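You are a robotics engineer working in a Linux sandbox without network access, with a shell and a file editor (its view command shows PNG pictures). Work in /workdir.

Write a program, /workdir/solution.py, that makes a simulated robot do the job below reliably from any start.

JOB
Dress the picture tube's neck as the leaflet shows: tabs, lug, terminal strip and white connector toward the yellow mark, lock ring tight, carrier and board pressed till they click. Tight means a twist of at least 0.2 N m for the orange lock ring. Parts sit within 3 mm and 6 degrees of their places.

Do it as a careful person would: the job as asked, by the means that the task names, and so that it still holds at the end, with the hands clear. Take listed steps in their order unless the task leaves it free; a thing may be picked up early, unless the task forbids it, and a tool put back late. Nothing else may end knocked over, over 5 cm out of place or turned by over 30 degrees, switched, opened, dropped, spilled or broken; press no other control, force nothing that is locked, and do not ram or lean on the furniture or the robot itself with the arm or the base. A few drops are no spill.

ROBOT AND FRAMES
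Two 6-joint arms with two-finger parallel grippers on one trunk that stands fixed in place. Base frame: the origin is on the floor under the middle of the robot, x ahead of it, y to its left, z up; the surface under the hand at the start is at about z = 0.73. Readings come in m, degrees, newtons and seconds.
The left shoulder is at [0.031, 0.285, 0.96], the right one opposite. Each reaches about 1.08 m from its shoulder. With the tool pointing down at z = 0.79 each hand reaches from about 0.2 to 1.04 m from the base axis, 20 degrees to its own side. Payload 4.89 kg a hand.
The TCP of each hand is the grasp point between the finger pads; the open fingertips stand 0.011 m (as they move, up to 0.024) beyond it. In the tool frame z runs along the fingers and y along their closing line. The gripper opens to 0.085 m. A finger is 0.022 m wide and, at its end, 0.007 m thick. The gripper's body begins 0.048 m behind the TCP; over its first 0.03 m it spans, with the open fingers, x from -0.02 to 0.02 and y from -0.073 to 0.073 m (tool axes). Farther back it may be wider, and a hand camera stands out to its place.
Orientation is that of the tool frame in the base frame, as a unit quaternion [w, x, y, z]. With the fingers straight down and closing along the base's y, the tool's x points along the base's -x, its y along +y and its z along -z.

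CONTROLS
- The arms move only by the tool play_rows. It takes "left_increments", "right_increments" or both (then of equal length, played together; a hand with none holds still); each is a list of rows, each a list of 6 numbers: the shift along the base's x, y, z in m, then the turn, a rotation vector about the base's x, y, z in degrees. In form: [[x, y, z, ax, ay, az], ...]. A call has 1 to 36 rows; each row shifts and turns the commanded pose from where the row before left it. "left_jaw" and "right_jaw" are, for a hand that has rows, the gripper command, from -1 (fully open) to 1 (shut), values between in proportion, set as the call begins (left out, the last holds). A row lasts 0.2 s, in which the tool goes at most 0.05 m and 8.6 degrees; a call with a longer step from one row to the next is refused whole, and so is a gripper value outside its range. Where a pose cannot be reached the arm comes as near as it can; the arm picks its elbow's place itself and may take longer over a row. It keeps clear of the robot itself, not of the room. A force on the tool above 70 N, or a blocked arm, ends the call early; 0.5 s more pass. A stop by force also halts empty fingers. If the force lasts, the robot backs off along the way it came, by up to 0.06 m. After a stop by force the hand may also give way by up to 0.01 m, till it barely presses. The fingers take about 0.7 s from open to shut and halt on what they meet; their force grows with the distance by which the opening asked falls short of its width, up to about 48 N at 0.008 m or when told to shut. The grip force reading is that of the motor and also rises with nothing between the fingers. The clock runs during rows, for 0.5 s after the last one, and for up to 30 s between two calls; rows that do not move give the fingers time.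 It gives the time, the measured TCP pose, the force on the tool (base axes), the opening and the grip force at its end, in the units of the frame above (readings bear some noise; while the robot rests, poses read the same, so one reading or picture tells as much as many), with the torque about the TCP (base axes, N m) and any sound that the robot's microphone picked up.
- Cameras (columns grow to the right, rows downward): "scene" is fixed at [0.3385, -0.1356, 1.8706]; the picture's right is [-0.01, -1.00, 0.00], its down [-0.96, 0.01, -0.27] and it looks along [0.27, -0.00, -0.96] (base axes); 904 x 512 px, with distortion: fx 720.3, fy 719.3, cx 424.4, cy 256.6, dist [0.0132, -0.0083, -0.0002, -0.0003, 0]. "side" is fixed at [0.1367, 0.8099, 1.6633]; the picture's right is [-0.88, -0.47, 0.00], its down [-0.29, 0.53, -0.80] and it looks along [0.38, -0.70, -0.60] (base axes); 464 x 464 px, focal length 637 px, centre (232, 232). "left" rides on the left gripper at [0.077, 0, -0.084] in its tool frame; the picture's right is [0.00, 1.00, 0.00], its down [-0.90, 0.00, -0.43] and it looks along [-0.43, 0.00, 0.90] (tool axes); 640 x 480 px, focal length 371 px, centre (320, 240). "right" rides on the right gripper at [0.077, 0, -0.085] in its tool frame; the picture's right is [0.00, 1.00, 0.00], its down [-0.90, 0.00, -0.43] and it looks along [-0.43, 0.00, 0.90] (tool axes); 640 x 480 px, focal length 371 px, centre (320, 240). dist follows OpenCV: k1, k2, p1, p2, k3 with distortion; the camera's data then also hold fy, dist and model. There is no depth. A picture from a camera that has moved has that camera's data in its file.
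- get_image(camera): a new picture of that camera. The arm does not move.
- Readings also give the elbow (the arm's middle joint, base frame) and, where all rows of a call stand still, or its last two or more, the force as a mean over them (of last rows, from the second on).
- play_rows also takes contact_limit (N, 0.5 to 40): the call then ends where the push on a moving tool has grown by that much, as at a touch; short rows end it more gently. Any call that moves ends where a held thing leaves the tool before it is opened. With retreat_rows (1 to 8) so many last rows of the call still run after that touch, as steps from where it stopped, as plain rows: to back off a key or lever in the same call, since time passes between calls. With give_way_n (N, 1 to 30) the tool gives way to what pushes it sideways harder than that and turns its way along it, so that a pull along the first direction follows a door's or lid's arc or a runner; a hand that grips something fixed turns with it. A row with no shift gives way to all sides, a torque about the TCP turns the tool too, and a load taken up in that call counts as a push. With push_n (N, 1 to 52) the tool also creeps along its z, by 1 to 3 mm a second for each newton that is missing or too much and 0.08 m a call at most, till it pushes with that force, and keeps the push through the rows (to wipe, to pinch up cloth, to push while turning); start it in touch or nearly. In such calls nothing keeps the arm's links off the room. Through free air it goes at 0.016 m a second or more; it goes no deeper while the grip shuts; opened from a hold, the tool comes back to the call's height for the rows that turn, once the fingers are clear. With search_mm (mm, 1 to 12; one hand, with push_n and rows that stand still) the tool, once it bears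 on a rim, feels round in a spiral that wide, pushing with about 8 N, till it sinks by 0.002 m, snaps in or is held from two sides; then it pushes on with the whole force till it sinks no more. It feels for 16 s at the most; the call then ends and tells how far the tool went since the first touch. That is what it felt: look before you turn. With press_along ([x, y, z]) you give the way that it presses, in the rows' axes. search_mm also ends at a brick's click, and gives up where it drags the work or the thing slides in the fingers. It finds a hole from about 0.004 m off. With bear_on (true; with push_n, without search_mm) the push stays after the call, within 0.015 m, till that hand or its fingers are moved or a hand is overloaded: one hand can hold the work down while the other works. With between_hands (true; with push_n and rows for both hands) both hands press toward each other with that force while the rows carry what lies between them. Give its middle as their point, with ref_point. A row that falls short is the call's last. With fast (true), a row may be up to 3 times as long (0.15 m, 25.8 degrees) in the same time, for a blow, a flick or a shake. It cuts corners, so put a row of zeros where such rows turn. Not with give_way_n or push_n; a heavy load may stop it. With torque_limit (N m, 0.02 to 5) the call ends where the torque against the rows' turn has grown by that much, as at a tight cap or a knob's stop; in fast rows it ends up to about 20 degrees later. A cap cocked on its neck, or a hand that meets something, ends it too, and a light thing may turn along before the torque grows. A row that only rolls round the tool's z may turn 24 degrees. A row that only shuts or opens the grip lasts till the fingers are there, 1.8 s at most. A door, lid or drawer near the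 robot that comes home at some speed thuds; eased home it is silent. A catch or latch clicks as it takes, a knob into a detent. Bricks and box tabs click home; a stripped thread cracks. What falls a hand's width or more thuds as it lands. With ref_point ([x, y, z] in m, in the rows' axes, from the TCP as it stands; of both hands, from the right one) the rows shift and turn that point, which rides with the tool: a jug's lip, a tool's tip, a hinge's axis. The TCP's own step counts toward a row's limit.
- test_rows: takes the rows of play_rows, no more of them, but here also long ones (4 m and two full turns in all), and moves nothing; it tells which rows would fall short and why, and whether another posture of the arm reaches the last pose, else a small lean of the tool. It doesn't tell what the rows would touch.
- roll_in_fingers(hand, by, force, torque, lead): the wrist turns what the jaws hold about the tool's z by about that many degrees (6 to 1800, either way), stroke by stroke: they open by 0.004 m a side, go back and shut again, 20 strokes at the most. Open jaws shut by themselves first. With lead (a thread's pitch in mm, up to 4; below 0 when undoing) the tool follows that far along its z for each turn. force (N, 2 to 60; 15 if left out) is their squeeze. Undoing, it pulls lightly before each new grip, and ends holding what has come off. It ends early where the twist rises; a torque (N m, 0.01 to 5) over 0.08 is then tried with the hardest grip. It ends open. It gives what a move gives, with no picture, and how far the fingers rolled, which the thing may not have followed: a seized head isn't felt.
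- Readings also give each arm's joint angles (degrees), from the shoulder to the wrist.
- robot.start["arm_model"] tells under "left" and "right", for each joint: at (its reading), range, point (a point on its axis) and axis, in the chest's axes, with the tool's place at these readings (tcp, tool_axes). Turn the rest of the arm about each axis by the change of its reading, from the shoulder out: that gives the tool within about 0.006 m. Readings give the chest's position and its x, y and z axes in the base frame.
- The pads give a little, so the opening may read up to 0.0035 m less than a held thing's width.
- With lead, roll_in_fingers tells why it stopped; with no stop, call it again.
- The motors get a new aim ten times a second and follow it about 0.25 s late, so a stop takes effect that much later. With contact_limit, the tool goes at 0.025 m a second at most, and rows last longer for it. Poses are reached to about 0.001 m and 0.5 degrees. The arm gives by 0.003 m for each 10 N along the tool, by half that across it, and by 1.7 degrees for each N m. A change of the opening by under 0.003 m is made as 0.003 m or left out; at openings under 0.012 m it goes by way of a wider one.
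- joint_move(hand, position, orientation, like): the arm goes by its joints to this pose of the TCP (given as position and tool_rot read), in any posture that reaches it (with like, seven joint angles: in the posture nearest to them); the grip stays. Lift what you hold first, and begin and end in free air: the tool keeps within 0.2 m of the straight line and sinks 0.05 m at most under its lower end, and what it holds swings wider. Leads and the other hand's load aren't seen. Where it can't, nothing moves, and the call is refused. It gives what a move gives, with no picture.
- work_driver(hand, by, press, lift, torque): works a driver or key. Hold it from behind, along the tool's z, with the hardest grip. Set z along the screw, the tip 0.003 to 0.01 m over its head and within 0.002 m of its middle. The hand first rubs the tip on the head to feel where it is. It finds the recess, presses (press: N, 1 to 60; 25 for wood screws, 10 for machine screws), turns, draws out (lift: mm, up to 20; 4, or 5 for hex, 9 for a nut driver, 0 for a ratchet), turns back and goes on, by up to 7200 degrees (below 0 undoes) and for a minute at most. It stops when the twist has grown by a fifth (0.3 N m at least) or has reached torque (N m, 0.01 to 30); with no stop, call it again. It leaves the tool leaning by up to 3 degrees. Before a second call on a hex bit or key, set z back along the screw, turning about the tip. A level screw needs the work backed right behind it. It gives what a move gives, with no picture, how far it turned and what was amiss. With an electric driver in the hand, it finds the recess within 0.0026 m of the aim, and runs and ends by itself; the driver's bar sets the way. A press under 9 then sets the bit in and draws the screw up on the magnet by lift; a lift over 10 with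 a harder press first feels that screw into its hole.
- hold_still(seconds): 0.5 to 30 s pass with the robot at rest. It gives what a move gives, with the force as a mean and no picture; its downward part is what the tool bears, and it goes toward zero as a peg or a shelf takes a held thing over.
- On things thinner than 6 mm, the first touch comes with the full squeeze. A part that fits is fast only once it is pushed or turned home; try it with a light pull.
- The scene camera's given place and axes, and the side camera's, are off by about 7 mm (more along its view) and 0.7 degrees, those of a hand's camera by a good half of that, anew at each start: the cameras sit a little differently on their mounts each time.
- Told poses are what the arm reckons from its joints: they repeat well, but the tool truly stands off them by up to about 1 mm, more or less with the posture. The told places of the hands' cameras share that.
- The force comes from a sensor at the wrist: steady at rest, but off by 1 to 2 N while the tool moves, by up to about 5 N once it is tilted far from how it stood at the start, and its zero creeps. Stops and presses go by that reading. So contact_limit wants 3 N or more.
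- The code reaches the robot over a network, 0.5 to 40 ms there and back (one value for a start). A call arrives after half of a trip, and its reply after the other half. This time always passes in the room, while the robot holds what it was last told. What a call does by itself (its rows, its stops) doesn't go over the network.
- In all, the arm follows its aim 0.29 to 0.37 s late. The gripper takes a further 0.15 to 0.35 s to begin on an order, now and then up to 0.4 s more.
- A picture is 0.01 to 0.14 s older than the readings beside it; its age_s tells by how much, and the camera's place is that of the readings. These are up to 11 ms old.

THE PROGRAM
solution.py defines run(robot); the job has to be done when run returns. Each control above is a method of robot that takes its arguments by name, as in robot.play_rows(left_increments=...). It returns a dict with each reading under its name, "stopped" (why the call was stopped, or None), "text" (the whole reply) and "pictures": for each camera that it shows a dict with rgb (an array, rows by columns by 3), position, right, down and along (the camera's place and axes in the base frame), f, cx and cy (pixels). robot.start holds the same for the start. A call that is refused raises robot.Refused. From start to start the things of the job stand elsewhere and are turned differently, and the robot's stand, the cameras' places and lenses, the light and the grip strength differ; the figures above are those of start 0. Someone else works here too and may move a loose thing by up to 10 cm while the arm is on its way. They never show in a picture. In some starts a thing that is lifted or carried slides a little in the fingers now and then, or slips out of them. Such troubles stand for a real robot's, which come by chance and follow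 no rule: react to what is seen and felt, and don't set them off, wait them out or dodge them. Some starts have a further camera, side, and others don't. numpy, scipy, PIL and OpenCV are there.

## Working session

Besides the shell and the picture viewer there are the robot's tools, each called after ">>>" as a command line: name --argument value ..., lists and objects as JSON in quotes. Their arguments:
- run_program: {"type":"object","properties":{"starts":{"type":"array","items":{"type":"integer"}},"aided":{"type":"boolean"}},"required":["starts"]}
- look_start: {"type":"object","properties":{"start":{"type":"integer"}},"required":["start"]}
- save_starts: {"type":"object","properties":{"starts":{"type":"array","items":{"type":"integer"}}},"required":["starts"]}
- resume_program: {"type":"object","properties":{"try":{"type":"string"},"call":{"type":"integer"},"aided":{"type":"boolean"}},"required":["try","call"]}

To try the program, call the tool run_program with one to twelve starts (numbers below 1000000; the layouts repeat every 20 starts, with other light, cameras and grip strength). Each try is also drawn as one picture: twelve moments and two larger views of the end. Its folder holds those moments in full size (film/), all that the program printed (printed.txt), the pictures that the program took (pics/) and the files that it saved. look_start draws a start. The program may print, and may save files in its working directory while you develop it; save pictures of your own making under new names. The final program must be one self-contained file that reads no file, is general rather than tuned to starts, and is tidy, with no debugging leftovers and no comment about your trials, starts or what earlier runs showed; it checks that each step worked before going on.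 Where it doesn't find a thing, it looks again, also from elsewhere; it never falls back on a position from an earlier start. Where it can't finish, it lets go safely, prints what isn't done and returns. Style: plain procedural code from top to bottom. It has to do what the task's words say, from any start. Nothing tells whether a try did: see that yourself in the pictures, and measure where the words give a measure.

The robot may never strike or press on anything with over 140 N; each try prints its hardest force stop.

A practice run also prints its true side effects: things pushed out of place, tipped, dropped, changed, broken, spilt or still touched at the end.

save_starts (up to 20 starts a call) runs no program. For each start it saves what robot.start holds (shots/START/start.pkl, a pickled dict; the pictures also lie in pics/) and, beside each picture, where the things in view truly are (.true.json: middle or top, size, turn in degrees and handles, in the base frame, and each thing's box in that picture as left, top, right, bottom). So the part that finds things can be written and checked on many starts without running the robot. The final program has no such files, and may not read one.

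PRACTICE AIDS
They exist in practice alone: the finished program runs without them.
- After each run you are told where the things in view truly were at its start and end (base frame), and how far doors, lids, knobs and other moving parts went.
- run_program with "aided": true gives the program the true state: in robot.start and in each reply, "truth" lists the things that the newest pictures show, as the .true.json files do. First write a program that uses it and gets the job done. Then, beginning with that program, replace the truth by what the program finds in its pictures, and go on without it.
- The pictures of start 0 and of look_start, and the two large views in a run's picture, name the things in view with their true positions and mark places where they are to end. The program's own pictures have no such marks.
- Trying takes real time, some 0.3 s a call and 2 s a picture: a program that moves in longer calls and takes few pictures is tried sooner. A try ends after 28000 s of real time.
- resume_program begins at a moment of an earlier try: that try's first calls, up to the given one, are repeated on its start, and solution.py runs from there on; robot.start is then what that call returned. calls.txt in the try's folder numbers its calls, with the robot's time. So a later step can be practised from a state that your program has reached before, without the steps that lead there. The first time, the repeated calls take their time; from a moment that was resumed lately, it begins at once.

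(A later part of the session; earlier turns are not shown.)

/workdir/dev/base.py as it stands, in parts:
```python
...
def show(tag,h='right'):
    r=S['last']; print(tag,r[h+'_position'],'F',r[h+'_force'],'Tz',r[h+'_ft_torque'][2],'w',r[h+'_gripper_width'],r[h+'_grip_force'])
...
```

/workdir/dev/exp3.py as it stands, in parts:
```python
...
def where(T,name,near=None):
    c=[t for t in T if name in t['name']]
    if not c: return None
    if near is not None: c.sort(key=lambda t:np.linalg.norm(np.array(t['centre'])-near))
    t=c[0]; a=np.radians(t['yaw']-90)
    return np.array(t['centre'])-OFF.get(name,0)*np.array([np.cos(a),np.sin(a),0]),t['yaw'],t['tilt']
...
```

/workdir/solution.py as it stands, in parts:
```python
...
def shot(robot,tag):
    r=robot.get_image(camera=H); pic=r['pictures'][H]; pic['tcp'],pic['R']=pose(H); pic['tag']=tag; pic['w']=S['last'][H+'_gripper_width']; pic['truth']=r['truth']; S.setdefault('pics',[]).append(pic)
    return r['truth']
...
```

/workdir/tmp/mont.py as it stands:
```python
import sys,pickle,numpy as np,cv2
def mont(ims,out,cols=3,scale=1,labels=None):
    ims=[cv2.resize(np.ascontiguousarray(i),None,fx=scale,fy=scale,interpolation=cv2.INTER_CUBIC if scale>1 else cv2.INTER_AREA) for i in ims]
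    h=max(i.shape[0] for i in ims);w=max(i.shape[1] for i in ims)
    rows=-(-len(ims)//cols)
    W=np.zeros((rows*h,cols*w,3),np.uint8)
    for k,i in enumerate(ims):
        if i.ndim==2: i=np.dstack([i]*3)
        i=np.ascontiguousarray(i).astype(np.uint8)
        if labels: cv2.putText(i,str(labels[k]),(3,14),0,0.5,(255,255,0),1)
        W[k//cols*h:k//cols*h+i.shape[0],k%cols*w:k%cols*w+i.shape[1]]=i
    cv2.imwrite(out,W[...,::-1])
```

View /workdir/tmp/a.png

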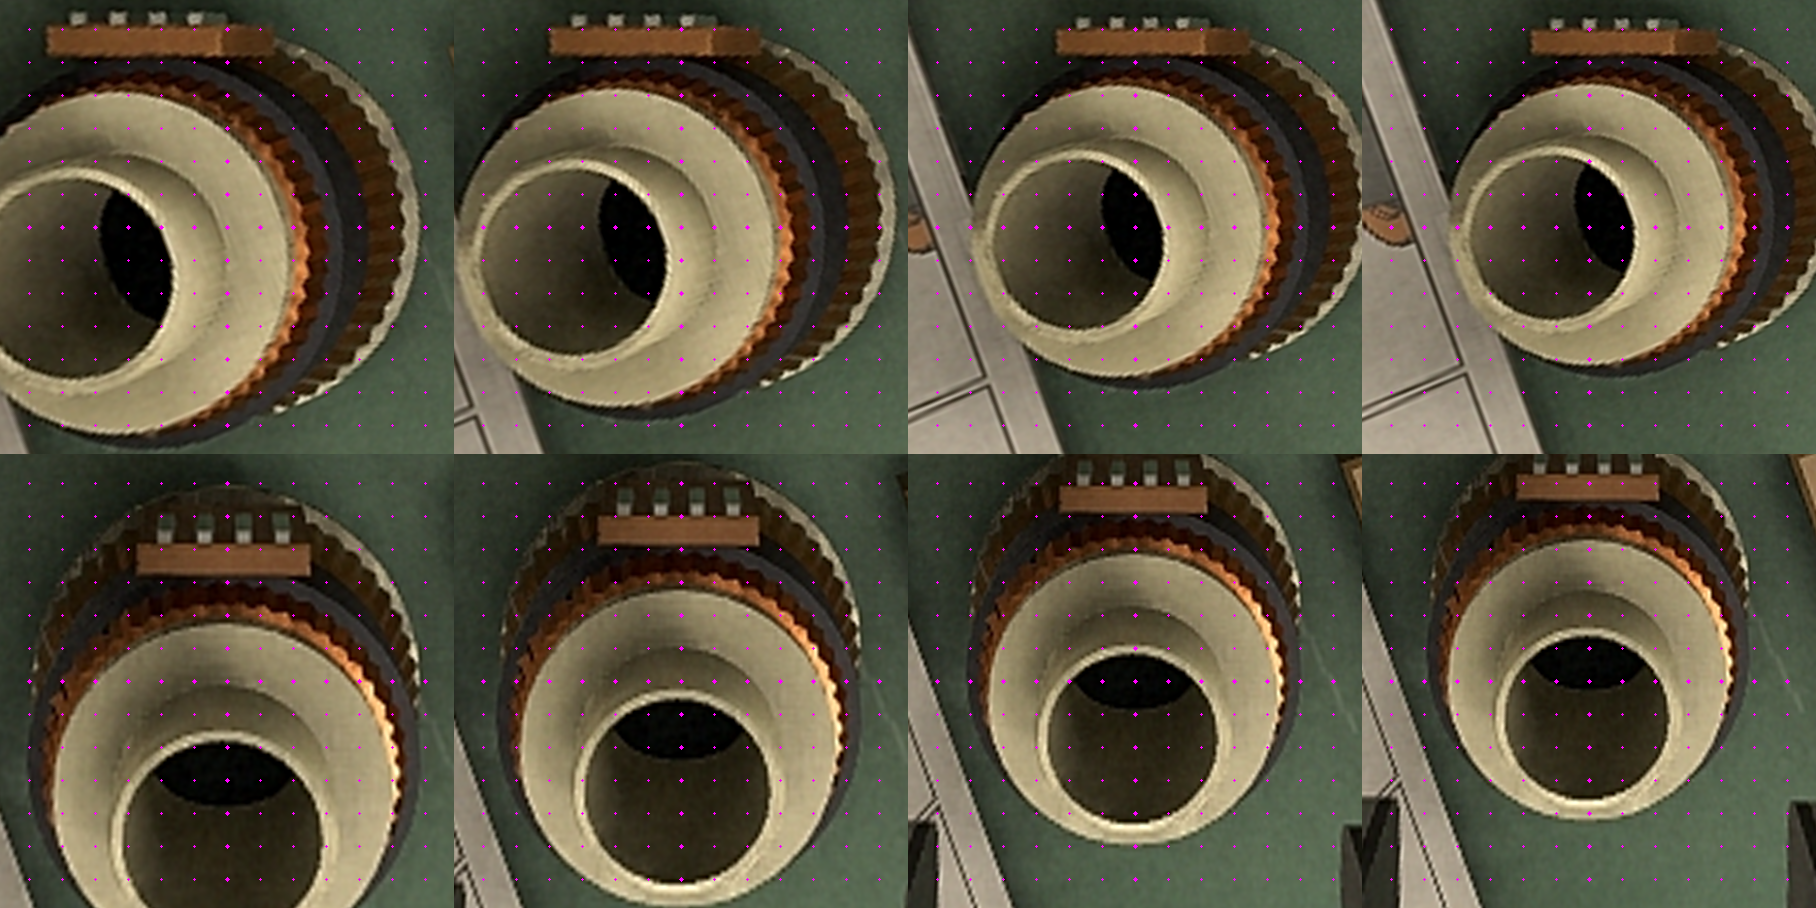

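```bash
cd /workdir && cat > src/a_head.py <<'E'
"""Dress a picture tube's neck: coil, yoke, clamp band, carrier, ring stack, lock ring and neck board.

Poses are 4 x 4 frames in the base frame. A part's frame lies at the middle of its underside, with
its x axis toward the tab, lug, strip or connector. The tube's x axis points at the yellow mark.
"""
import cv2
import numpy as np
from scipy.optimize import least_squares
from scipy.spatial import cKDTree
from scipy.spatial.transform import Rotation

MM = 0.001
TABLE = 0.73
UP = np.array([0.0, 0.0, 1.0])


# ---------------------------------------------------------------- frames

def frame(position=(0, 0, 0), turn=(0, 0, 0)):
    """The frame at a position, turned by a rotation vector in degrees."""
    result = np.eye(4)
    result[:3, :3] = Rotation.from_rotvec(turn, degrees=True).as_matrix()
    result[:3, 3] = position
    return result


def upright(position, yaw):
    return frame(position, (0, 0, yaw))


def tool(position, yaw=0.0, tilt=0.0, roll=0.0):
    """A tool pose with the fingers down; at yaw 0 the camera is on the robot's side."""
    return upright(position, yaw) @ frame(turn=(0, -tilt, 0)) @ frame(turn=(roll, 0, 0)) @ frame(turn=(0, 180, 0))


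def shifted(pose, shift):
    return frame(shift) @ pose


def turned(pose, turn, pivot):
    return frame(pivot, turn) @ frame(-np.asarray(pivot)) @ pose


def apply(pose, points):
    return np.asarray(points) @ pose[:3, :3].T + pose[:3, 3]


def wrap(angle, period=360.0):
    return (angle + period / 2) % period - period / 2


def yaw_of(pose):
    return np.degrees(np.arctan2(pose[1, 0], pose[0, 0]))


def tool_yaw(pose):
    return np.degrees(np.arctan2(-pose[0, 1] - pose[1, 0], pose[1, 1] - pose[0, 0]))


def lean_of(pose):
    return np.degrees(np.arccos(np.clip(pose[2, 2], -1, 1)))


def unit(vectors):
    return vectors / np.linalg.norm(vectors, axis=-1, keepdims=True)

E
cat > src/b_models.py <<'E'

# ---------------------------------------------------------------- what the things look like

# Ranges of hue (degrees), saturation and brightness, after white balance.
COLOURS = {
    'red': ((-14, 8), (0.5, 1), (0.12, 1)),
    'orange': ((14, 32), (0.72, 1), (0.2, 1)),
    'copper': ((8, 34), (0.5, 1), (0.12, 1)),
    'wood': ((24, 42), (0.25, 0.62), (0.25, 1)),
    'yellow': ((42, 58), (0.62, 1), (0.35, 1)),
    'cream': ((42, 75), (0.08, 0.38), (0.28, 1)),
    'green': ((120, 160), (0.45, 1), (0.12, 1)),
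    'mat': ((125, 175), (0.12, 0.42), (0.18, 0.7)),
    'blue': ((205, 240), (0.4, 1), (0.12, 1)),
    'white': ((-180, 180), (0, 0.16), (0.42, 1)),
    'steel': ((-180, 180), (0, 0.22), (0.22, 1)),
    'black': ((-180, 180), (0, 1), (0, 0.17)),
    'glass': ((-180, 180), (0, 0.22), (0.05, 0.36)),
}


def block(colour, half_x, half_y, low, high, x=0.0, y=0.0, corner=0.3, wall=np.inf):
    """An upright prism over a rounded rectangle, hollow if it has a wall. Sizes are given in mm."""
    return dict(colour=colour, half=MM * np.array([half_x, half_y]), middle=MM * np.array([x, y]),
                low=MM * low, high=MM * high, corner=MM * corner, wall=MM * wall,
                keyed=not (half_x == half_y == corner and x == y == 0))


def ring(colour, radius, wall, low, high):
    return block(colour, radius, radius, low, high, corner=radius, wall=wall)


def magnet(colour):
    return [ring(colour, 20.5, 6.25, 0, 5), block(colour, 7.5, 4, 0, 5, x=26.5)]


SHAPES = {
    'stand': [block('wood', 78, 91, 0, 12, x=7), block('yellow', 6, 9, 12, 12.5, x=66),
              block('glass', 52, 68, 12, 36, corner=22), ring('glass', 11.25, np.inf, 36, 185)],
    'neck': [ring('glass', 11.25, np.inf, 100, 183), ring('cream', 4.5, np.inf, 185, 195)],
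    'coil': [block('black', 54.5, 69, 4, 6, corner=36, wall=10),
             block('yellow', 5.5, 6.5, 6, 8, x=49.5), block('yellow', 5.5, 6.5, 6, 8, x=-49.5)],
    'yoke': [ring('cream', 29, 3, 0, 2), ring('black', 25.3, 3, 13, 23), ring('copper', 22.3, 3, 23, 30.5),
             ring('cream', 20, 8.25, 30.5, 33), ring('cream', 13.25, 1.5, 23, 44),
             block('copper', 1.9, 12, 9, 23, x=27.2)]
            + [block('steel', 1, 1, 15, 20, x=30, y=y) for y in (-8.1, -2.7, 2.7, 8.1)],
    'band': [ring('steel', 16.25, 2.5, 0, 8), block('steel', 4, 2.7, 0, 8, x=20),
             block('steel', 1.2, 8.5, 3, 5, x=20.5)],
    'carrier': [ring('black', 20.5, 8.75, 0, 4), ring('black', 13.5, 1.75, 4, 38)],
    'red': magnet('red'),
    'green': magnet('green'),
    'blue': magnet('blue'),
    'spacer': [ring('white', 19.5, 5.25, 0, 5)],
    'lock': [ring('orange', 21.5, 7.5, 0, 10)],
    'board': [block('green', 24, 24, 10.5, 12.5), block('white', 4, 10.5, 12.5, 20.5, x=18)],
}

E
cat > src/c_vision.py <<'E'

# ---------------------------------------------------------------- fitting shapes to pictures

def project(picture, points):
    local = apply(np.linalg.inv(picture['camera']), points)
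    return picture['f'] * local[..., :2] / np.maximum(local[..., 2:], 0.005) + picture['centre']


def on_level(picture, pixels, height):
    """Where the rays through the pixels meet a level plane."""
    pixels = (np.asarray(pixels, float) - picture['centre']) / picture['f']
    rays = np.concatenate([pixels, np.ones_like(pixels[..., :1])], -1) @ picture['camera'][:3, :3].T
    eye = picture['camera'][:3, 3]
    return eye + rays * (height - eye[2]) / np.minimum(rays[..., 2:], -0.05)


def likeness(picture, colour):
    """How well each pixel matches a colour, from 0 to 1."""
    if colour not in picture:
        hue, saturation, brightness = cv2.split(cv2.cvtColor(picture['rgb'], cv2.COLOR_RGB2HSV))
        hues, saturations, brightnesses = COLOURS[colour]
        miss = np.maximum(np.abs(wrap(hue - sum(hues) / 2)) - (hues[1] - hues[0]) / 2, 0) / 8
        miss += np.abs(saturation - np.clip(saturation, *saturations)) / 0.14
        miss += np.abs(np.minimum(brightness, 1) - np.clip(brightness, *brightnesses)) / 0.12
        picture[colour] = np.clip(1 - miss, 0, 1) * picture['free']
    return picture[colour]


def outline(solid, inset, spacing):
    """Evenly spaced points round a solid's cross-section, with their outward normals."""
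    angles = (np.arange(129) + 0.5) * np.pi / 64
    normals = np.stack([np.cos(angles), np.sin(angles)], 1)
    points = solid['middle'] + np.sign(normals) * (solid['half'] - solid['corner']) + (solid['corner'] - inset) * normals
    way = np.r_[0, np.cumsum(np.linalg.norm(np.diff(points, axis=0), axis=1))]
    count = int(np.clip(way[-1] / spacing, 8, 96))
    stops = (np.arange(count) + 0.5) * way[-1] / count
    sampled = np.stack([np.interp(stops, way, column) for column in np.c_[points, normals].T], 1)
    return sampled[:, :2], unit(sampled[:, 2:])


def inside(solid, points):
    beyond = np.abs(points[..., :2] - solid['middle']) - solid['half'] + solid['corner']
    depth = solid['corner'] - np.hypot(*np.moveaxis(np.maximum(beyond, 0), -1, 0)) - np.minimum(beyond.max(-1), 0)
    return (depth > 0) & (depth < solid['wall'])


def crossed(solid, starts, eye, toward_eye):
    """Whether the lines of sight through the points pass through a solid in front of or behind them."""
    levels = np.linspace(solid['low'], solid['high'], int(np.clip((solid['high'] - solid['low']) / MM, 3, 20)))
    share = (levels - starts[:, 2:]) / (eye[2] - starts[:, 2:])
    hits = inside(solid, starts[:, None] + share[..., None] * (eye - starts)[:, None])
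    return (hits & ((share > 0) == toward_eye)).any(1)


def visible_edges(shape, eye, others=()):
    """Samples of a shape's edges as seen from the eye: a row holds the point, its outward normal, the
    room on the inner side, the number of its solid, and whether another colour lies beyond it."""
    rows = []
    for number, solid in enumerate(shape):
        room = min(solid['wall'] / 2, solid['half'].min())
        for inset, sign in [(0.0, 1)] + [(solid['wall'], -1)] * bool(np.isfinite(solid['wall'])):
            points, normals = outline(solid, inset, (1.0 if solid['keyed'] else 2.0) * MM)
            ones = np.ones(len(points))
            facing = sign * np.sum((eye[:2] - points) * normals, 1) > 0
            for level, seen in ((solid['high'], facing | (eye[2] > solid['high'])),
                                (solid['low'], facing | (eye[2] < solid['low']))):
                rows.append(np.c_[points, level * ones, sign * normals, 0 * ones, room * ones, number * ones, ones][seen])
    rows = np.concatenate(rows)
    starts = rows[:, :3] + 0.05 * MM * (rows[:, 3:6] + np.sign(eye[2] - rows[:, 2:3]) * UP)
    hidden = np.any([crossed(solid, starts, eye, True) for solid in [*shape, *others]], 0)
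    rows = rows[~hidden]
    starts = rows[:, :3] + 0.4 * MM * rows[:, 3:6] + 0.05 * MM * np.sign(eye[2] - rows[:, 2:3]) * UP
    colours = np.array([solid['colour'] for solid in shape])[rows[:, 7].astype(int)]
    for solid in sorted(shape, key=lambda solid: -abs(solid['high'] - eye[2])):
        behind = crossed(solid, starts, eye, False)
        rows[behind, 8] = colours[behind] != solid['colour']
    return rows


def layers(picture, shape):
    """For each colour of a shape, the picture's log colours and likeness, stacked one below the other."""
    colours = tuple(sorted({solid['colour'] for solid in shape}))
    if picture.get('stacked') != colours:
        tone = np.where(picture['free'][..., None], np.log(picture['rgb'] + 0.1), np.float32(np.nan))
        picture['stack'] = np.concatenate([np.dstack([tone, likeness(picture, colour)]) for colour in colours])
        picture['stacked'] = colours
    return picture['stack'], np.array([colours.index(solid['colour']) for solid in shape])


def sight(shape, pose, pictures, others=()):
    """Pairs each picture with the edges that it should show."""
    return [(picture, visible_edges(shape, apply(np.linalg.inv(pose), picture['camera'][:3, 3]), others))
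            for picture in pictures]


def varied(pose, changes):
    """The pose after each change: a shift, two tilts in degrees and a turn about the pose's own axis."""
    result = np.tile(pose, (len(changes), 1, 1))
    tilts = Rotation.from_rotvec(changes[:, 3:] * [1, 1, 0], degrees=True).as_matrix()
    turns = Rotation.from_rotvec(changes[:, 3:] * UP, degrees=True).as_matrix()
    result[:, :3, :3] = tilts @ pose[:3, :3] @ turns
    result[:, :3, 3] += changes[:, :3]
    return result


def match(shape, pose, changes, views, reach):
    """How well the pictures bear out the shape's edges after each change, judged `reach` to either side."""
    total = np.zeros(len(changes))
    poses = {True: varied(pose, changes), False: varied(pose, changes * [1, 1, 1, 1, 1, 0])}
    for picture, edges in views:
        stack, layer = layers(picture, shape)
        height, width = picture['free'].shape
        step = max(reach, 0.9 * np.linalg.norm(pose[:3, 3] - picture['camera'][:3, 3]) / picture['f'])
        keyed = np.array([solid['keyed'] for solid in shape])[edges[:, 7].astype(int)]
        for turning in set(keyed):
            rows = edges[keyed == turning]
            points = np.r_[rows[:, :3] - np.minimum(step, rows[:, 6:7]) * rows[:, 3:6], rows[:, :3] + step * rows[:, 3:6]]
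            to_camera = (np.linalg.inv(picture['camera']) @ poses[turning])[:, :3].astype(np.float32)
            x, y, z = np.moveaxis(to_camera @ np.c_[points, np.ones(len(points))].T.astype(np.float32), 1, 0)
            scale = np.float32(picture['f']) / np.maximum(z, 0.005)
            across = np.clip(x * scale + np.float32(picture['centre'][0]), 0, width - 1)
            down = np.clip(y * scale + np.float32(picture['centre'][1]), 0, height - 1)
            down += np.tile(height * layer[rows[:, 7].astype(int)], 2).astype(np.float32)
            values = cv2.remap(stack, across, down, cv2.INTER_LINEAR)
            jump = values[:, :len(rows)] - values[:, len(rows):]
            contrast = np.sqrt(jump[..., 0] ** 2 + jump[..., 1] ** 2 + jump[..., 2] ** 2)
            total += np.nansum(contrast / (contrast + 0.5) + 0.5 * jump[..., 3] * rows[:, 8], 1) / len(edges)
    return total / len(views)


def refine(shape, pose, pictures, spread, others=(), reach=2 * MM):
    """The best-matching pose near the given one, and its score. `spread` is the uncertainty of
    x, y, z (m) and of the two tilts and the turn (degrees); zero holds a value fixed."""
    random = np.random.default_rng(0)
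    spread = np.array(spread, float)
    while True:
        views = sight(shape, pose, pictures, others)
        best, scatter = np.zeros(6), np.diag(spread)
        for _ in range(5):
            changes = best + np.r_[np.zeros((1, 6)), random.normal(size=(120, len(scatter))) @ scatter]
            scores = match(shape, pose, changes, views, reach)
            elite = changes[np.argsort(-scores)[:14]]
            best, scatter = elite[0], (elite - elite[0]) / 4.2
        pose = varied(pose, best[None])[0]
        if reach < 0.3 * MM:
            return pose, scores.max()
        spread = np.minimum(spread, reach * np.array([0.7, 0.7, 0.7, 1500, 1500, 1500]))
        reach /= 2


def best_turn(shape, pose, pictures, turns, others=()):
    """The pose turned about its axis to where the shape's keyed solids match best."""
    keyed = [solid for solid in shape if solid['keyed']]
    if not keyed:
        return pose
    others = [solid for solid in shape if not solid['keyed']] + list(others)
    changes = np.zeros((7, 6))
    changes[:, 5] = np.linspace(-6, 6, 7)
    results = []
    for turn in turns:
        trial = pose @ upright((0, 0, 0), turn)
        scores = match(keyed, trial, changes, sight(keyed, trial, pictures, others), 0.8 * MM)
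        results.append((scores.max(), varied(trial, changes)[scores.argmax()]))
    return max(results, key=lambda result: result[0])[1]

E
cat > src/d_hand.py <<'E'

# ---------------------------------------------------------------- the hand's shape

def overhang(opening):
    """How far the fingertips stand beyond the TCP."""
    return float(np.interp(opening, [0.01, 0.028, 0.042, 0.055, 0.07, 0.085],
                           [0.0244, 0.0237, 0.0222, 0.020, 0.0163, 0.011]))


def finger_balls(opening):
    """Balls (x, y, z, radius) in the tool frame that fill the fingers and their links."""
    tip, face = overhang(opening) / MM, opening / 2 / MM
    knuckle = np.array([55 + face / 6, -63.5 - face * 0.55])
    joint = np.array([face + 25.5, tip - 51])
    balls = [(x, face + 3.5, tip - rise, 3.7) for x in (-7.5, -2.5, 2.5, 7.5) for rise in np.arange(3.5, 40, 4)]
    for start, end, half_width in ((np.array([face + 8, tip - 30]), joint, 7), (joint, knuckle, 7),
                                   (np.array([face + 7.5, tip - 44.5]), np.array([13, -77]), 13)):
        balls += [(x, *point, 7.5) for x in (-half_width, 0, half_width) for point in np.linspace(start, end, 7)]
    balls = MM * np.array(balls)
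    return np.r_[balls, balls * [1, -1, 1, 1]]

E
cat > tmp/lib.py <<'E'
import pickle,sys,glob
sys.path.insert(0,'/workdir/tmp')
from mont import mont
for _f in sorted(glob.glob('/workdir/src/[a-y]_*.py')): exec(compile(open(_f).read(),_f,'exec'))
STARTS=(1,2,3,4,5,7,8,9,11,14,15,18)
def whitegain(rgb):
    px=rgb[::2,::2].reshape(-1,3).astype(float); px=px[px.max(1)<250]
    px=px[px.min(1)>=np.percentile(px.min(1),96)]
    w=np.median(px,0); return w.mean()/w
def conv(p,gain):
    C=np.eye(4); C[:3,:3]=np.array([p['right'],p['down'],p['along']]).T; C[:3,3]=p['position']
    T=np.eye(4); T[:3,:3]=p['R']; T[:3,3]=p['tcp']
    q=dict(camera=C,f=p['f'],centre=np.array([319.5,239.5]),tag=p['tag'],truth=p.get('truth'),tool=T,raw=p['rgb'])
    q['rgb']=cv2.GaussianBlur((p['rgb']*gain/255).astype(np.float32),(0,0),.6)
    free=np.zeros((480,640),np.uint8); free[2:-2,2:-2]=1
    b=finger_balls(p.get('w',.085)); W=apply(T,b[:,:3]); d=apply(np.linalg.inv(C),W)[:,2]
    for uv,r in zip(project(q,W),b[:,3]*q['f']/d): cv2.circle(free,tuple(int(x) for x in uv),int(r*1.2),0,-1)
    q['free']=free>0
    return q
def load(s,keep=lambda t:True):
    P=pickle.load(open(f'/workdir/data/{s}.pkl','rb')); g=whitegain(P[1]['rgb'])
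    return [conv(p,g) for p in P if keep(p['tag'])]
OFF={'band':.0036,'red':.0066,'green':.0066,'blue':.0066}
HT=dict(coil=.01,yoke=.044,band=.008,carrier=.038,red=.005,green=.005,blue=.005,spacer=.005,lock=.01,board=.021)
def tpose(p,name,near=None):
    key={'green':'green mag'}.get(name,name)
    c=[t for t in p['truth'] if key in t['name']]
    if not c: return None
    near=p['tool'][:3,3] if near is None else near
    t=min(c,key=lambda t:np.linalg.norm(np.array(t['centre'])-near))
    return upright(t['centre'],t['yaw']-90)@frame((-OFF.get(name,0),0,-HT[name]/2))
def draw(p,shape,pose,half=90,scale=2.5,others=(),mask=False):
    e=sight(shape,pose,[p],others)[0][1]; uv=project(p,apply(pose,e[:,:3]))
    c=np.clip(uv.mean(0),0,[640,480]).astype(int)-half
    raw=p['raw'] if 'raw' in p else np.clip(p['rgb']*255,0,255).astype(np.uint8)
    if mask: raw=raw.copy(); raw[~p['free'],2]=120
    im=cv2.warpAffine(raw,np.array([[scale,0,-c[0]*scale],[0,scale,-c[1]*scale]],float),(int(2*half*scale),)*2,flags=cv2.INTER_CUBIC)
    for (u,v),k in zip((uv-c)*scale,e[:,8]): cv2.circle(im,(int(u*16),int(v*16)),12,(255,0,255) if k else (0,255,255),-1,cv2.LINE_AA,4)
    return im
E
cat > /tmp/v.py <<'E'
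exec(open('/workdir/tmp/lib.py').read())
import time
P=load(7); ims=[];L=[]
D={p['tag']:p for p in P}
for n in ('yoke','band','carrier','red','spacer','lock'):
    ps=[D[n+' above'],D[n+' turned']]
    T=tpose(ps[0],n); t=time.time()
    F,sc=refine(SHAPES[n],T,ps,[.002,.002,.001,0,0,4])
    print(n,((F[:3,3]-T[:3,3])*1000).round(2),round(wrap(yaw_of(F)-yaw_of(T)),1),round(sc,3),round(time.time()-t,2))
    ims.append(draw(ps[1],SHAPES[n],F,70,3.4));L.append(n)
T=tpose(D['coil above'],'coil'); F,sc=refine(SHAPES['coil'],T,[D['coil above'],P[0]],[.002,.002,.001,2,2,4]); ims.append(draw(D['coil above'],SHAPES['coil'],F,159,1.5,mask=True))
F,sc=refine(SHAPES['neck'],upright((.63,-.245,.73),180),P[3:9],[.002,.002,.003,0,0,0]); print(F[:3,3],sc); ims.append(draw(P[8],SHAPES['neck'],F,70,3.4))
F,sc=refine(SHAPES['stand'],upright((.63,-.245,.73),180),P[3:9],[.002,.002,.003,0,0,2]); print(F[:3,3],yaw_of(F),sc); ims.append(draw(P[8],SHAPES['stand'],F,238,1,mask=True))
for t in ('band gripped','red over'):
    n=t.split()[0]; ims.append(draw(D[t],SHAPES[n],tpose(D[t],n),238,1,mask=True))
D={p['tag']:p for p in load(2)}; n='board'; ps=[D[n+' above'],D[n+' turned']]
F,sc=refine(SHAPES[n],tpose(ps[0],n),ps,[.002,.002,.001,0,0,4]);print(F[:3,3],sc);ims.append(draw(ps[1],SHAPES[n],F,70,3.4))
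mont(ims,'tmp/a.png',4,1)
E
python /tmp/v.py
```

```text
yoke [-0.32 -0.12  2.22] -9.1 0.454 0.3
band [-0.24  0.29  0.87] 0.2 0.506 0.08
carrier [ 2.16 -0.57 -2.77] -10.1 0.586 0.06
red [ 0.09 -0.49  0.36] -0.8 0.643 0.06
spacer [ 2.34 -0.3  -3.47] 23.7 0.741 0.05
lock [-0.32 -0.62  0.52] -5.0 0.655 0.05
[ 0.62981253 -0.24503015  0.72672116] 0.5034376911328032
[ 0.62985307 -0.24537733  0.73176314] -179.96359845679635 0.4849934270558784
[0.64865611 0.16964099 0.73040495] 0.5617213093238087
```

View /workdir/tmp/a.png

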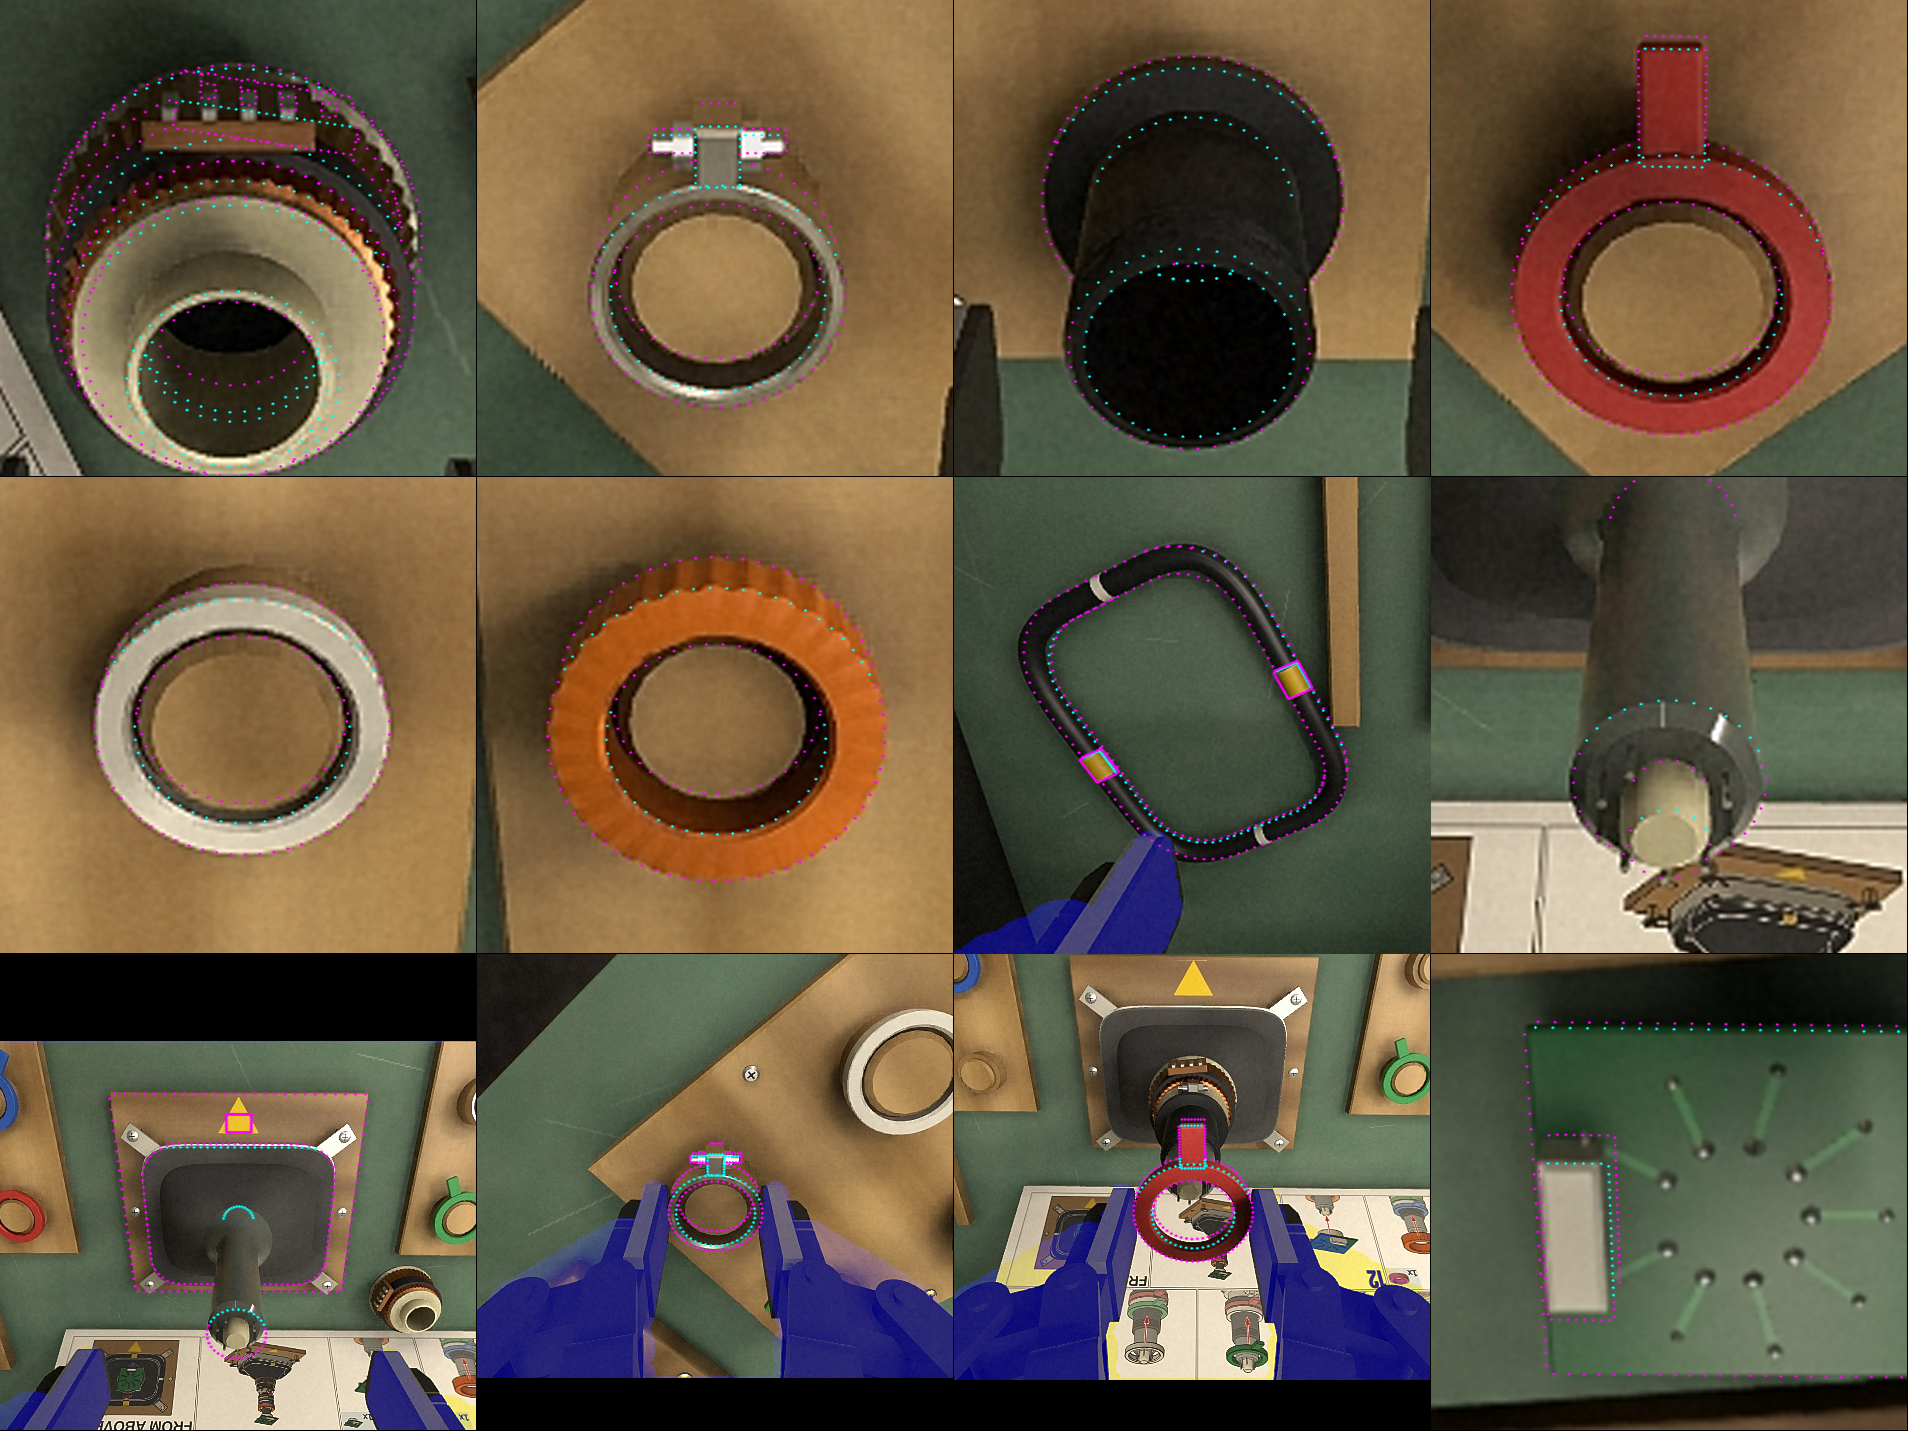

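```bash
cd /workdir && cat > src/e_motion.py <<'E'

# ---------------------------------------------------------------- moving

def reading(job, name):
    return np.array(job['reply'][job['hand'] + '_' + name])


def tcp(job):
    turn = Rotation.from_quat(np.roll(reading(job, 'tool_rot'), -1)).as_rotvec(degrees=True)
    return frame(reading(job, 'position'), turn)


def play(job, rows, opening=None, **limits):
    """Plays rows with the working hand and tells why they stopped early, if they did."""
    if opening is not None:
        limits[job['hand'] + '_jaw'] = float(np.clip(1 - 2 * opening / WIDE, -1, 1))
    for first in range(0, len(rows), 36):
        limits[job['hand'] + '_increments'] = np.array(rows[first:first + 36], float).tolist()
        job['reply'] = job['robot'].play_rows(**limits)
        job['clicks'] += 'snap' in str(job['reply'].get('heard'))
        if job['reply']['stopped']:
            break
    return job['reply']['stopped']


def path(start, goal, pace=0.045):
    """Poses along a straight move, on which the wrist never turns through its stop."""
    yaws = np.array([tool_yaw(start), tool_yaw(goal)])
    leans = [Rotation.from_matrix((upright((0, 0, 0), -yaw) @ pose)[:3, :3]) for yaw, pose in zip(yaws, (start, goal))]
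    swing = (leans[1] * leans[0].inv()).as_rotvec(degrees=True)
    shift = goal[:3, 3] - start[:3, 3]
    count = 1 + int(max(np.linalg.norm(shift) / pace, (abs(yaws[1] - yaws[0]) + np.linalg.norm(swing)) / 8))
    first = frame(turn=leans[0].as_rotvec(degrees=True))
    return [upright(start[:3, 3] + share * shift, yaws @ [1 - share, share]) @ frame(turn=share * swing) @ first
            for share in np.linspace(0, 1, count + 1)]


def rows_along(poses):
    return [np.r_[after[:3, 3] - before[:3, 3],
                  Rotation.from_matrix(after[:3, :3] @ before[:3, :3].T).as_rotvec(degrees=True)]
            for before, after in zip(poses, poses[1:])]


def move(job, goal, pace=0.045, opening=None, **limits):
    return play(job, rows_along(path(tcp(job), goal, pace)) + [STILL], opening, **limits)


def glide(job, shift, pace=0.01, **limits):
    """Moves the aim by a shift, which keeps a fine alignment across it."""
    count = 1 + int(np.linalg.norm(shift) / pace)
    return play(job, [np.r_[shift, 0, 0, 0] / count] * count + [STILL], **limits)


def set_jaws(job, opening):
    play(job, [STILL] * 5, opening)


def align(job, goal):
    """Brings the TCP closely over the goal. The last bit is made with the wrist, whose steps are finer."""
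    for _ in range(6):
        pose = tcp(job)
        miss = (goal[:3, 3] - pose[:3, 3]) * [1, 1, 0]
        if np.linalg.norm(miss) < 0.3 * MM:
            break
        swing = np.degrees(np.cross(miss, UP) / WRIST) * (np.linalg.norm(miss) < 0.8 * MM)
        play(job, [np.r_[miss, swing], STILL])


# ---------------------------------------------------------------- the hand's camera

def develop(job, shot):
    """Adds what follows from the camera's calibration: its true place, true colours and the fingers' mask."""
    mount, gain = job['cameras'].get(job['hand'], (np.eye(4), None))
    gain = white_gain([shot]) if gain is None else gain
    picture = dict(shot, camera=shot['camera'] @ mount)
    picture['rgb'] = cv2.GaussianBlur((shot['raw'] * gain / 255).astype(np.float32), (0, 0), 0.6)
    free = np.zeros(shot['raw'].shape[:2], np.uint8)
    free[2:-2, 2:-2] = 1
    balls = finger_balls(shot['opening'])
    middles = apply(shot['tool'], balls[:, :3])
    radii = 1.1 * balls[:, 3] * shot['f'] / apply(np.linalg.inv(picture['camera']), middles)[:, 2]
    for pixel, radius in zip(project(picture, middles), radii):
        cv2.circle(free, (round(pixel[0]), round(pixel[1])), round(radius), 0, -1)
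    picture['free'] = free > 0
    return picture


def shoot(job):
    image = job['robot'].get_image(camera=job['hand'])['pictures'][job['hand']]
    camera = frame(image['position'])
    camera[:3, :3] = Rotation.from_matrix(np.array([image['right'], image['down'], image['along']]).T).as_matrix()
    return dict(raw=np.array(image['rgb']), camera=camera, f=image['f'], centre=np.array([image['cx'], image['cy']]) - 0.5,
                tool=tcp(job), opening=reading(job, 'gripper_width'))


def look(job):
    return develop(job, shoot(job))


def white_gain(shots):
    """Channel gains that make the palest things in view, above all the leaflet, neutral."""
    pixels = np.concatenate([shot['raw'][::2, ::2].reshape(-1, 3) for shot in shots])
    pixels = pixels[pixels.max(1) < 250]
    white = np.median(pixels[pixels.min(1) >= np.percentile(pixels.min(1), 96)], 0)
    return white.mean() / white


def calibrate(job, shots):
    """Finds how the camera really sits on its mount: rays to the same spot from different poses must meet."""
    sift = cv2.SIFT_create(1500)
    features = [sift.detectAndCompute(cv2.cvtColor(shot['raw'], cv2.COLOR_RGB2GRAY), None) for shot in shots]
    pairs = np.array([(one, other, *features[one][0][best.queryIdx].pt, *features[other][0][best.trainIdx].pt)
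                      for one in range(len(shots)) for other in range(one)
                      for best, second in cv2.BFMatcher().knnMatch(features[one][1], features[other][1], k=2)
                      if best.distance < 0.7 * second.distance])
    pairs = pairs[np.abs(pairs[:, 2:4] - pairs[:, 4:]).sum(1) > 6]
    told = np.array([shot['camera'] for shot in shots])

    def misses(mount):
        cameras = (told @ frame(MM * mount[:3], mount[3:]))[pairs[:, :2].astype(int)]
        local = (pairs[:, 2:].reshape(-1, 2, 2) - 0.25 - shots[0]['centre']) / shots[0]['f']
        rays = unit(np.einsum('npij,npj->npi', cameras[..., :3, :3], np.dstack([local, np.ones((len(pairs), 2))])))
        planes = np.cross((cameras[:, 1, :3, 3] - cameras[:, 0, :3, 3])[:, None], rays)
        return shots[0]['f'] * np.sum(planes[:, 0] * rays[:, 1], 1) / np.linalg.norm(planes, axis=(1, 2))

    mount = np.zeros(6)
    pairs = pairs[np.abs(misses(mount)) < 20]
    for scale in (3, 1, 0.4):
        mount = least_squares(misses, mount, loss='cauchy', f_scale=scale).x
    job['cameras'][job['hand']] = frame(MM * mount[:3], mount[3:]), white_gain(shots)
    return np.sum(np.abs(misses(mount)) < 0.7) > 150

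E
python - <<'E'
import re
s=open('/workdir/src/a_head.py').read()
s=s.replace("""UP = np.array([0.0, 0.0, 1.0])
""","""UP = np.array([0.0, 0.0, 1.0])
STILL = np.zeros(6)
WIDE = 0.085            # full opening of the jaws
WRIST = 0.242           # from the TCP back to the middle of the wrist
TRAVEL = 1.0            # height of the TCP on the way, with any load clear of the neck
""")
open('/workdir/src/a_head.py','w').write(s)
E
cat > dev/devtools.py <<'E'

# ======== DEV ONLY
import pickle, traceback
DEV=dict(shots=[],tag='',truth=None)
OFF={'band':.0036,'red':.0066,'green':.0066,'blue':.0066}
HT=dict(coil=.01,yoke=.044,band=.008,carrier=.038,red=.005,green=.005,blue=.005,spacer=.005,lock=.01,board=.021)
def tpose(truth,name,near):
    key={'green':'green mag'}.get(name,name)
    c=[t for t in truth or [] if key in t['name']]
    if not c: return None
    t=min(c,key=lambda t:np.linalg.norm(np.array(t['centre'])-near)); DEV['tilt']=t['tilt']
    return upright(t['centre'],t['yaw']-90)@frame((-OFF.get(name,0),0,-HT[name]/2))
class Spy:
    def __init__(s,r): s.r=r; s.n=0
    def __getattr__(s,k):
        f=getattr(s.r,k)
        if k in('start','Refused'): return f
        def g(**a):
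            r=f(**a); s.n+=1; DEV['n']=s.n
            if k=='get_image': DEV['truth']=r.get('truth')
            elif k!='test_rows':
                ex=[l[:100] for l in r['text'].split('\n') if not l.startswith(('left','right','chest','time_s')) and 'as much as was asked' not in l and 'so far' not in l and 'torque grew' not in l and 'snap' not in l]
                if ex: print('   >>',s.n,ex)
            return r
        return g
_shoot=shoot
def shoot(job):
    s=_shoot(job); s['n']=len(DEV['shots'])
    DEV['shots'].append(dict(s,raw=cv2.imencode('.jpg',s['raw'],[cv2.IMWRITE_JPEG_QUALITY,98,cv2.IMWRITE_JPEG_SAMPLING_FACTOR,cv2.IMWRITE_JPEG_SAMPLING_FACTOR_444])[1],truth=DEV['truth'],hand=job['hand'],call=DEV['n'],tag=DEV['tag']+' '+'/'.join(f.name for f in traceback.extract_stack()[-4:-1] if f.name not in('look','main','run','g')))); DEV['job']=job
    return s
def dump():
    pickle.dump((DEV['shots'],{k:v for k,v in DEV['job'].items() if k in('cameras','tube','leaflet','things','edges','mounted')}),open('pics.pkl','wb'))
    print(' '*1500+'.')
E
cat > dev/exp4.py <<'E'
def run(robot):
    try: main(Spy(robot))
    finally: dump()
def main(robot):
    job=dict(robot=robot,reply=robot.start,hand='left',cameras={},clicks=0)
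    T0=robot.start['truth']
    AX=np.r_[tpose(T0,'lock',0)[:2,3]+[.081,.248],0]
    move(job,tool((.40,.45,1.15))); job['hand']='right'
    for p in ([.7,0,.8],[.9,.3,.76]):
        r=robot.test_rows(right_increments=[list(np.r_[p-tcp(job)[:3,3],0,0,0])]); print({k:v for k,v in r.items() if k!='truth'})
    shots=[]; DEV['tag']='cal'
    for d,o in [([-.06,-.25,1.04],(0,-5,0)),([.06,-.25,1.06],(0,0,0)),([.06,0,1.06],(0,0,0)),([.04,.24,1.06],(0,0,0)),([-.07,.22,1.04],(0,-5,0)),([-.08,0,1.04],(0,-5,0)),([0,0,.98],(0,25,0)),([0,0,.98],(0,-15,20)),([0,0,.98],(0,0,-20)),([0,0,.96],(110,0,0)),([0,0,.96],(-110,0,0)),([0,0,.96],(0,0,0))]:
        move(job,tool(AX+d,*o)); shots.append(shoot(job)); T0=T0+DEV['truth']
    print(calibrate(job,shots),job['cameras'])
    for n in ('yoke','band','carrier','green','board','red','spacer','blue','lock','coil'):
        DEV['tag']=n
        p=tpose(T0,n,0)[:3,3]; p[1]=max(p[1],AX[1]-.265); z=p[2]+HT[n]+.055
        if n=='coil': z=.95
        move(job,tool([*tcp(job)[:2,3],1.0])); move(job,tool([*p[:2],1.0]))
        for y in (0,120,-120):
            move(job,tool([*p[:2],z],y)); shoot(job)
    DEV['tag']='leaf'
    move(job,tool(AX+[.12,-.265,1.0],60,15)); shoot(job)
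    move(job,tool(AX+[0,0,1.05]))
    move(job,tool(AX+[.02,.30,1.0],-45,15)); shoot(job)
E
cat src/[a-y]_*.py dev/devtools.py dev/exp4.py > solution.py; python -c "import solution"
```

```text
(no output)
```

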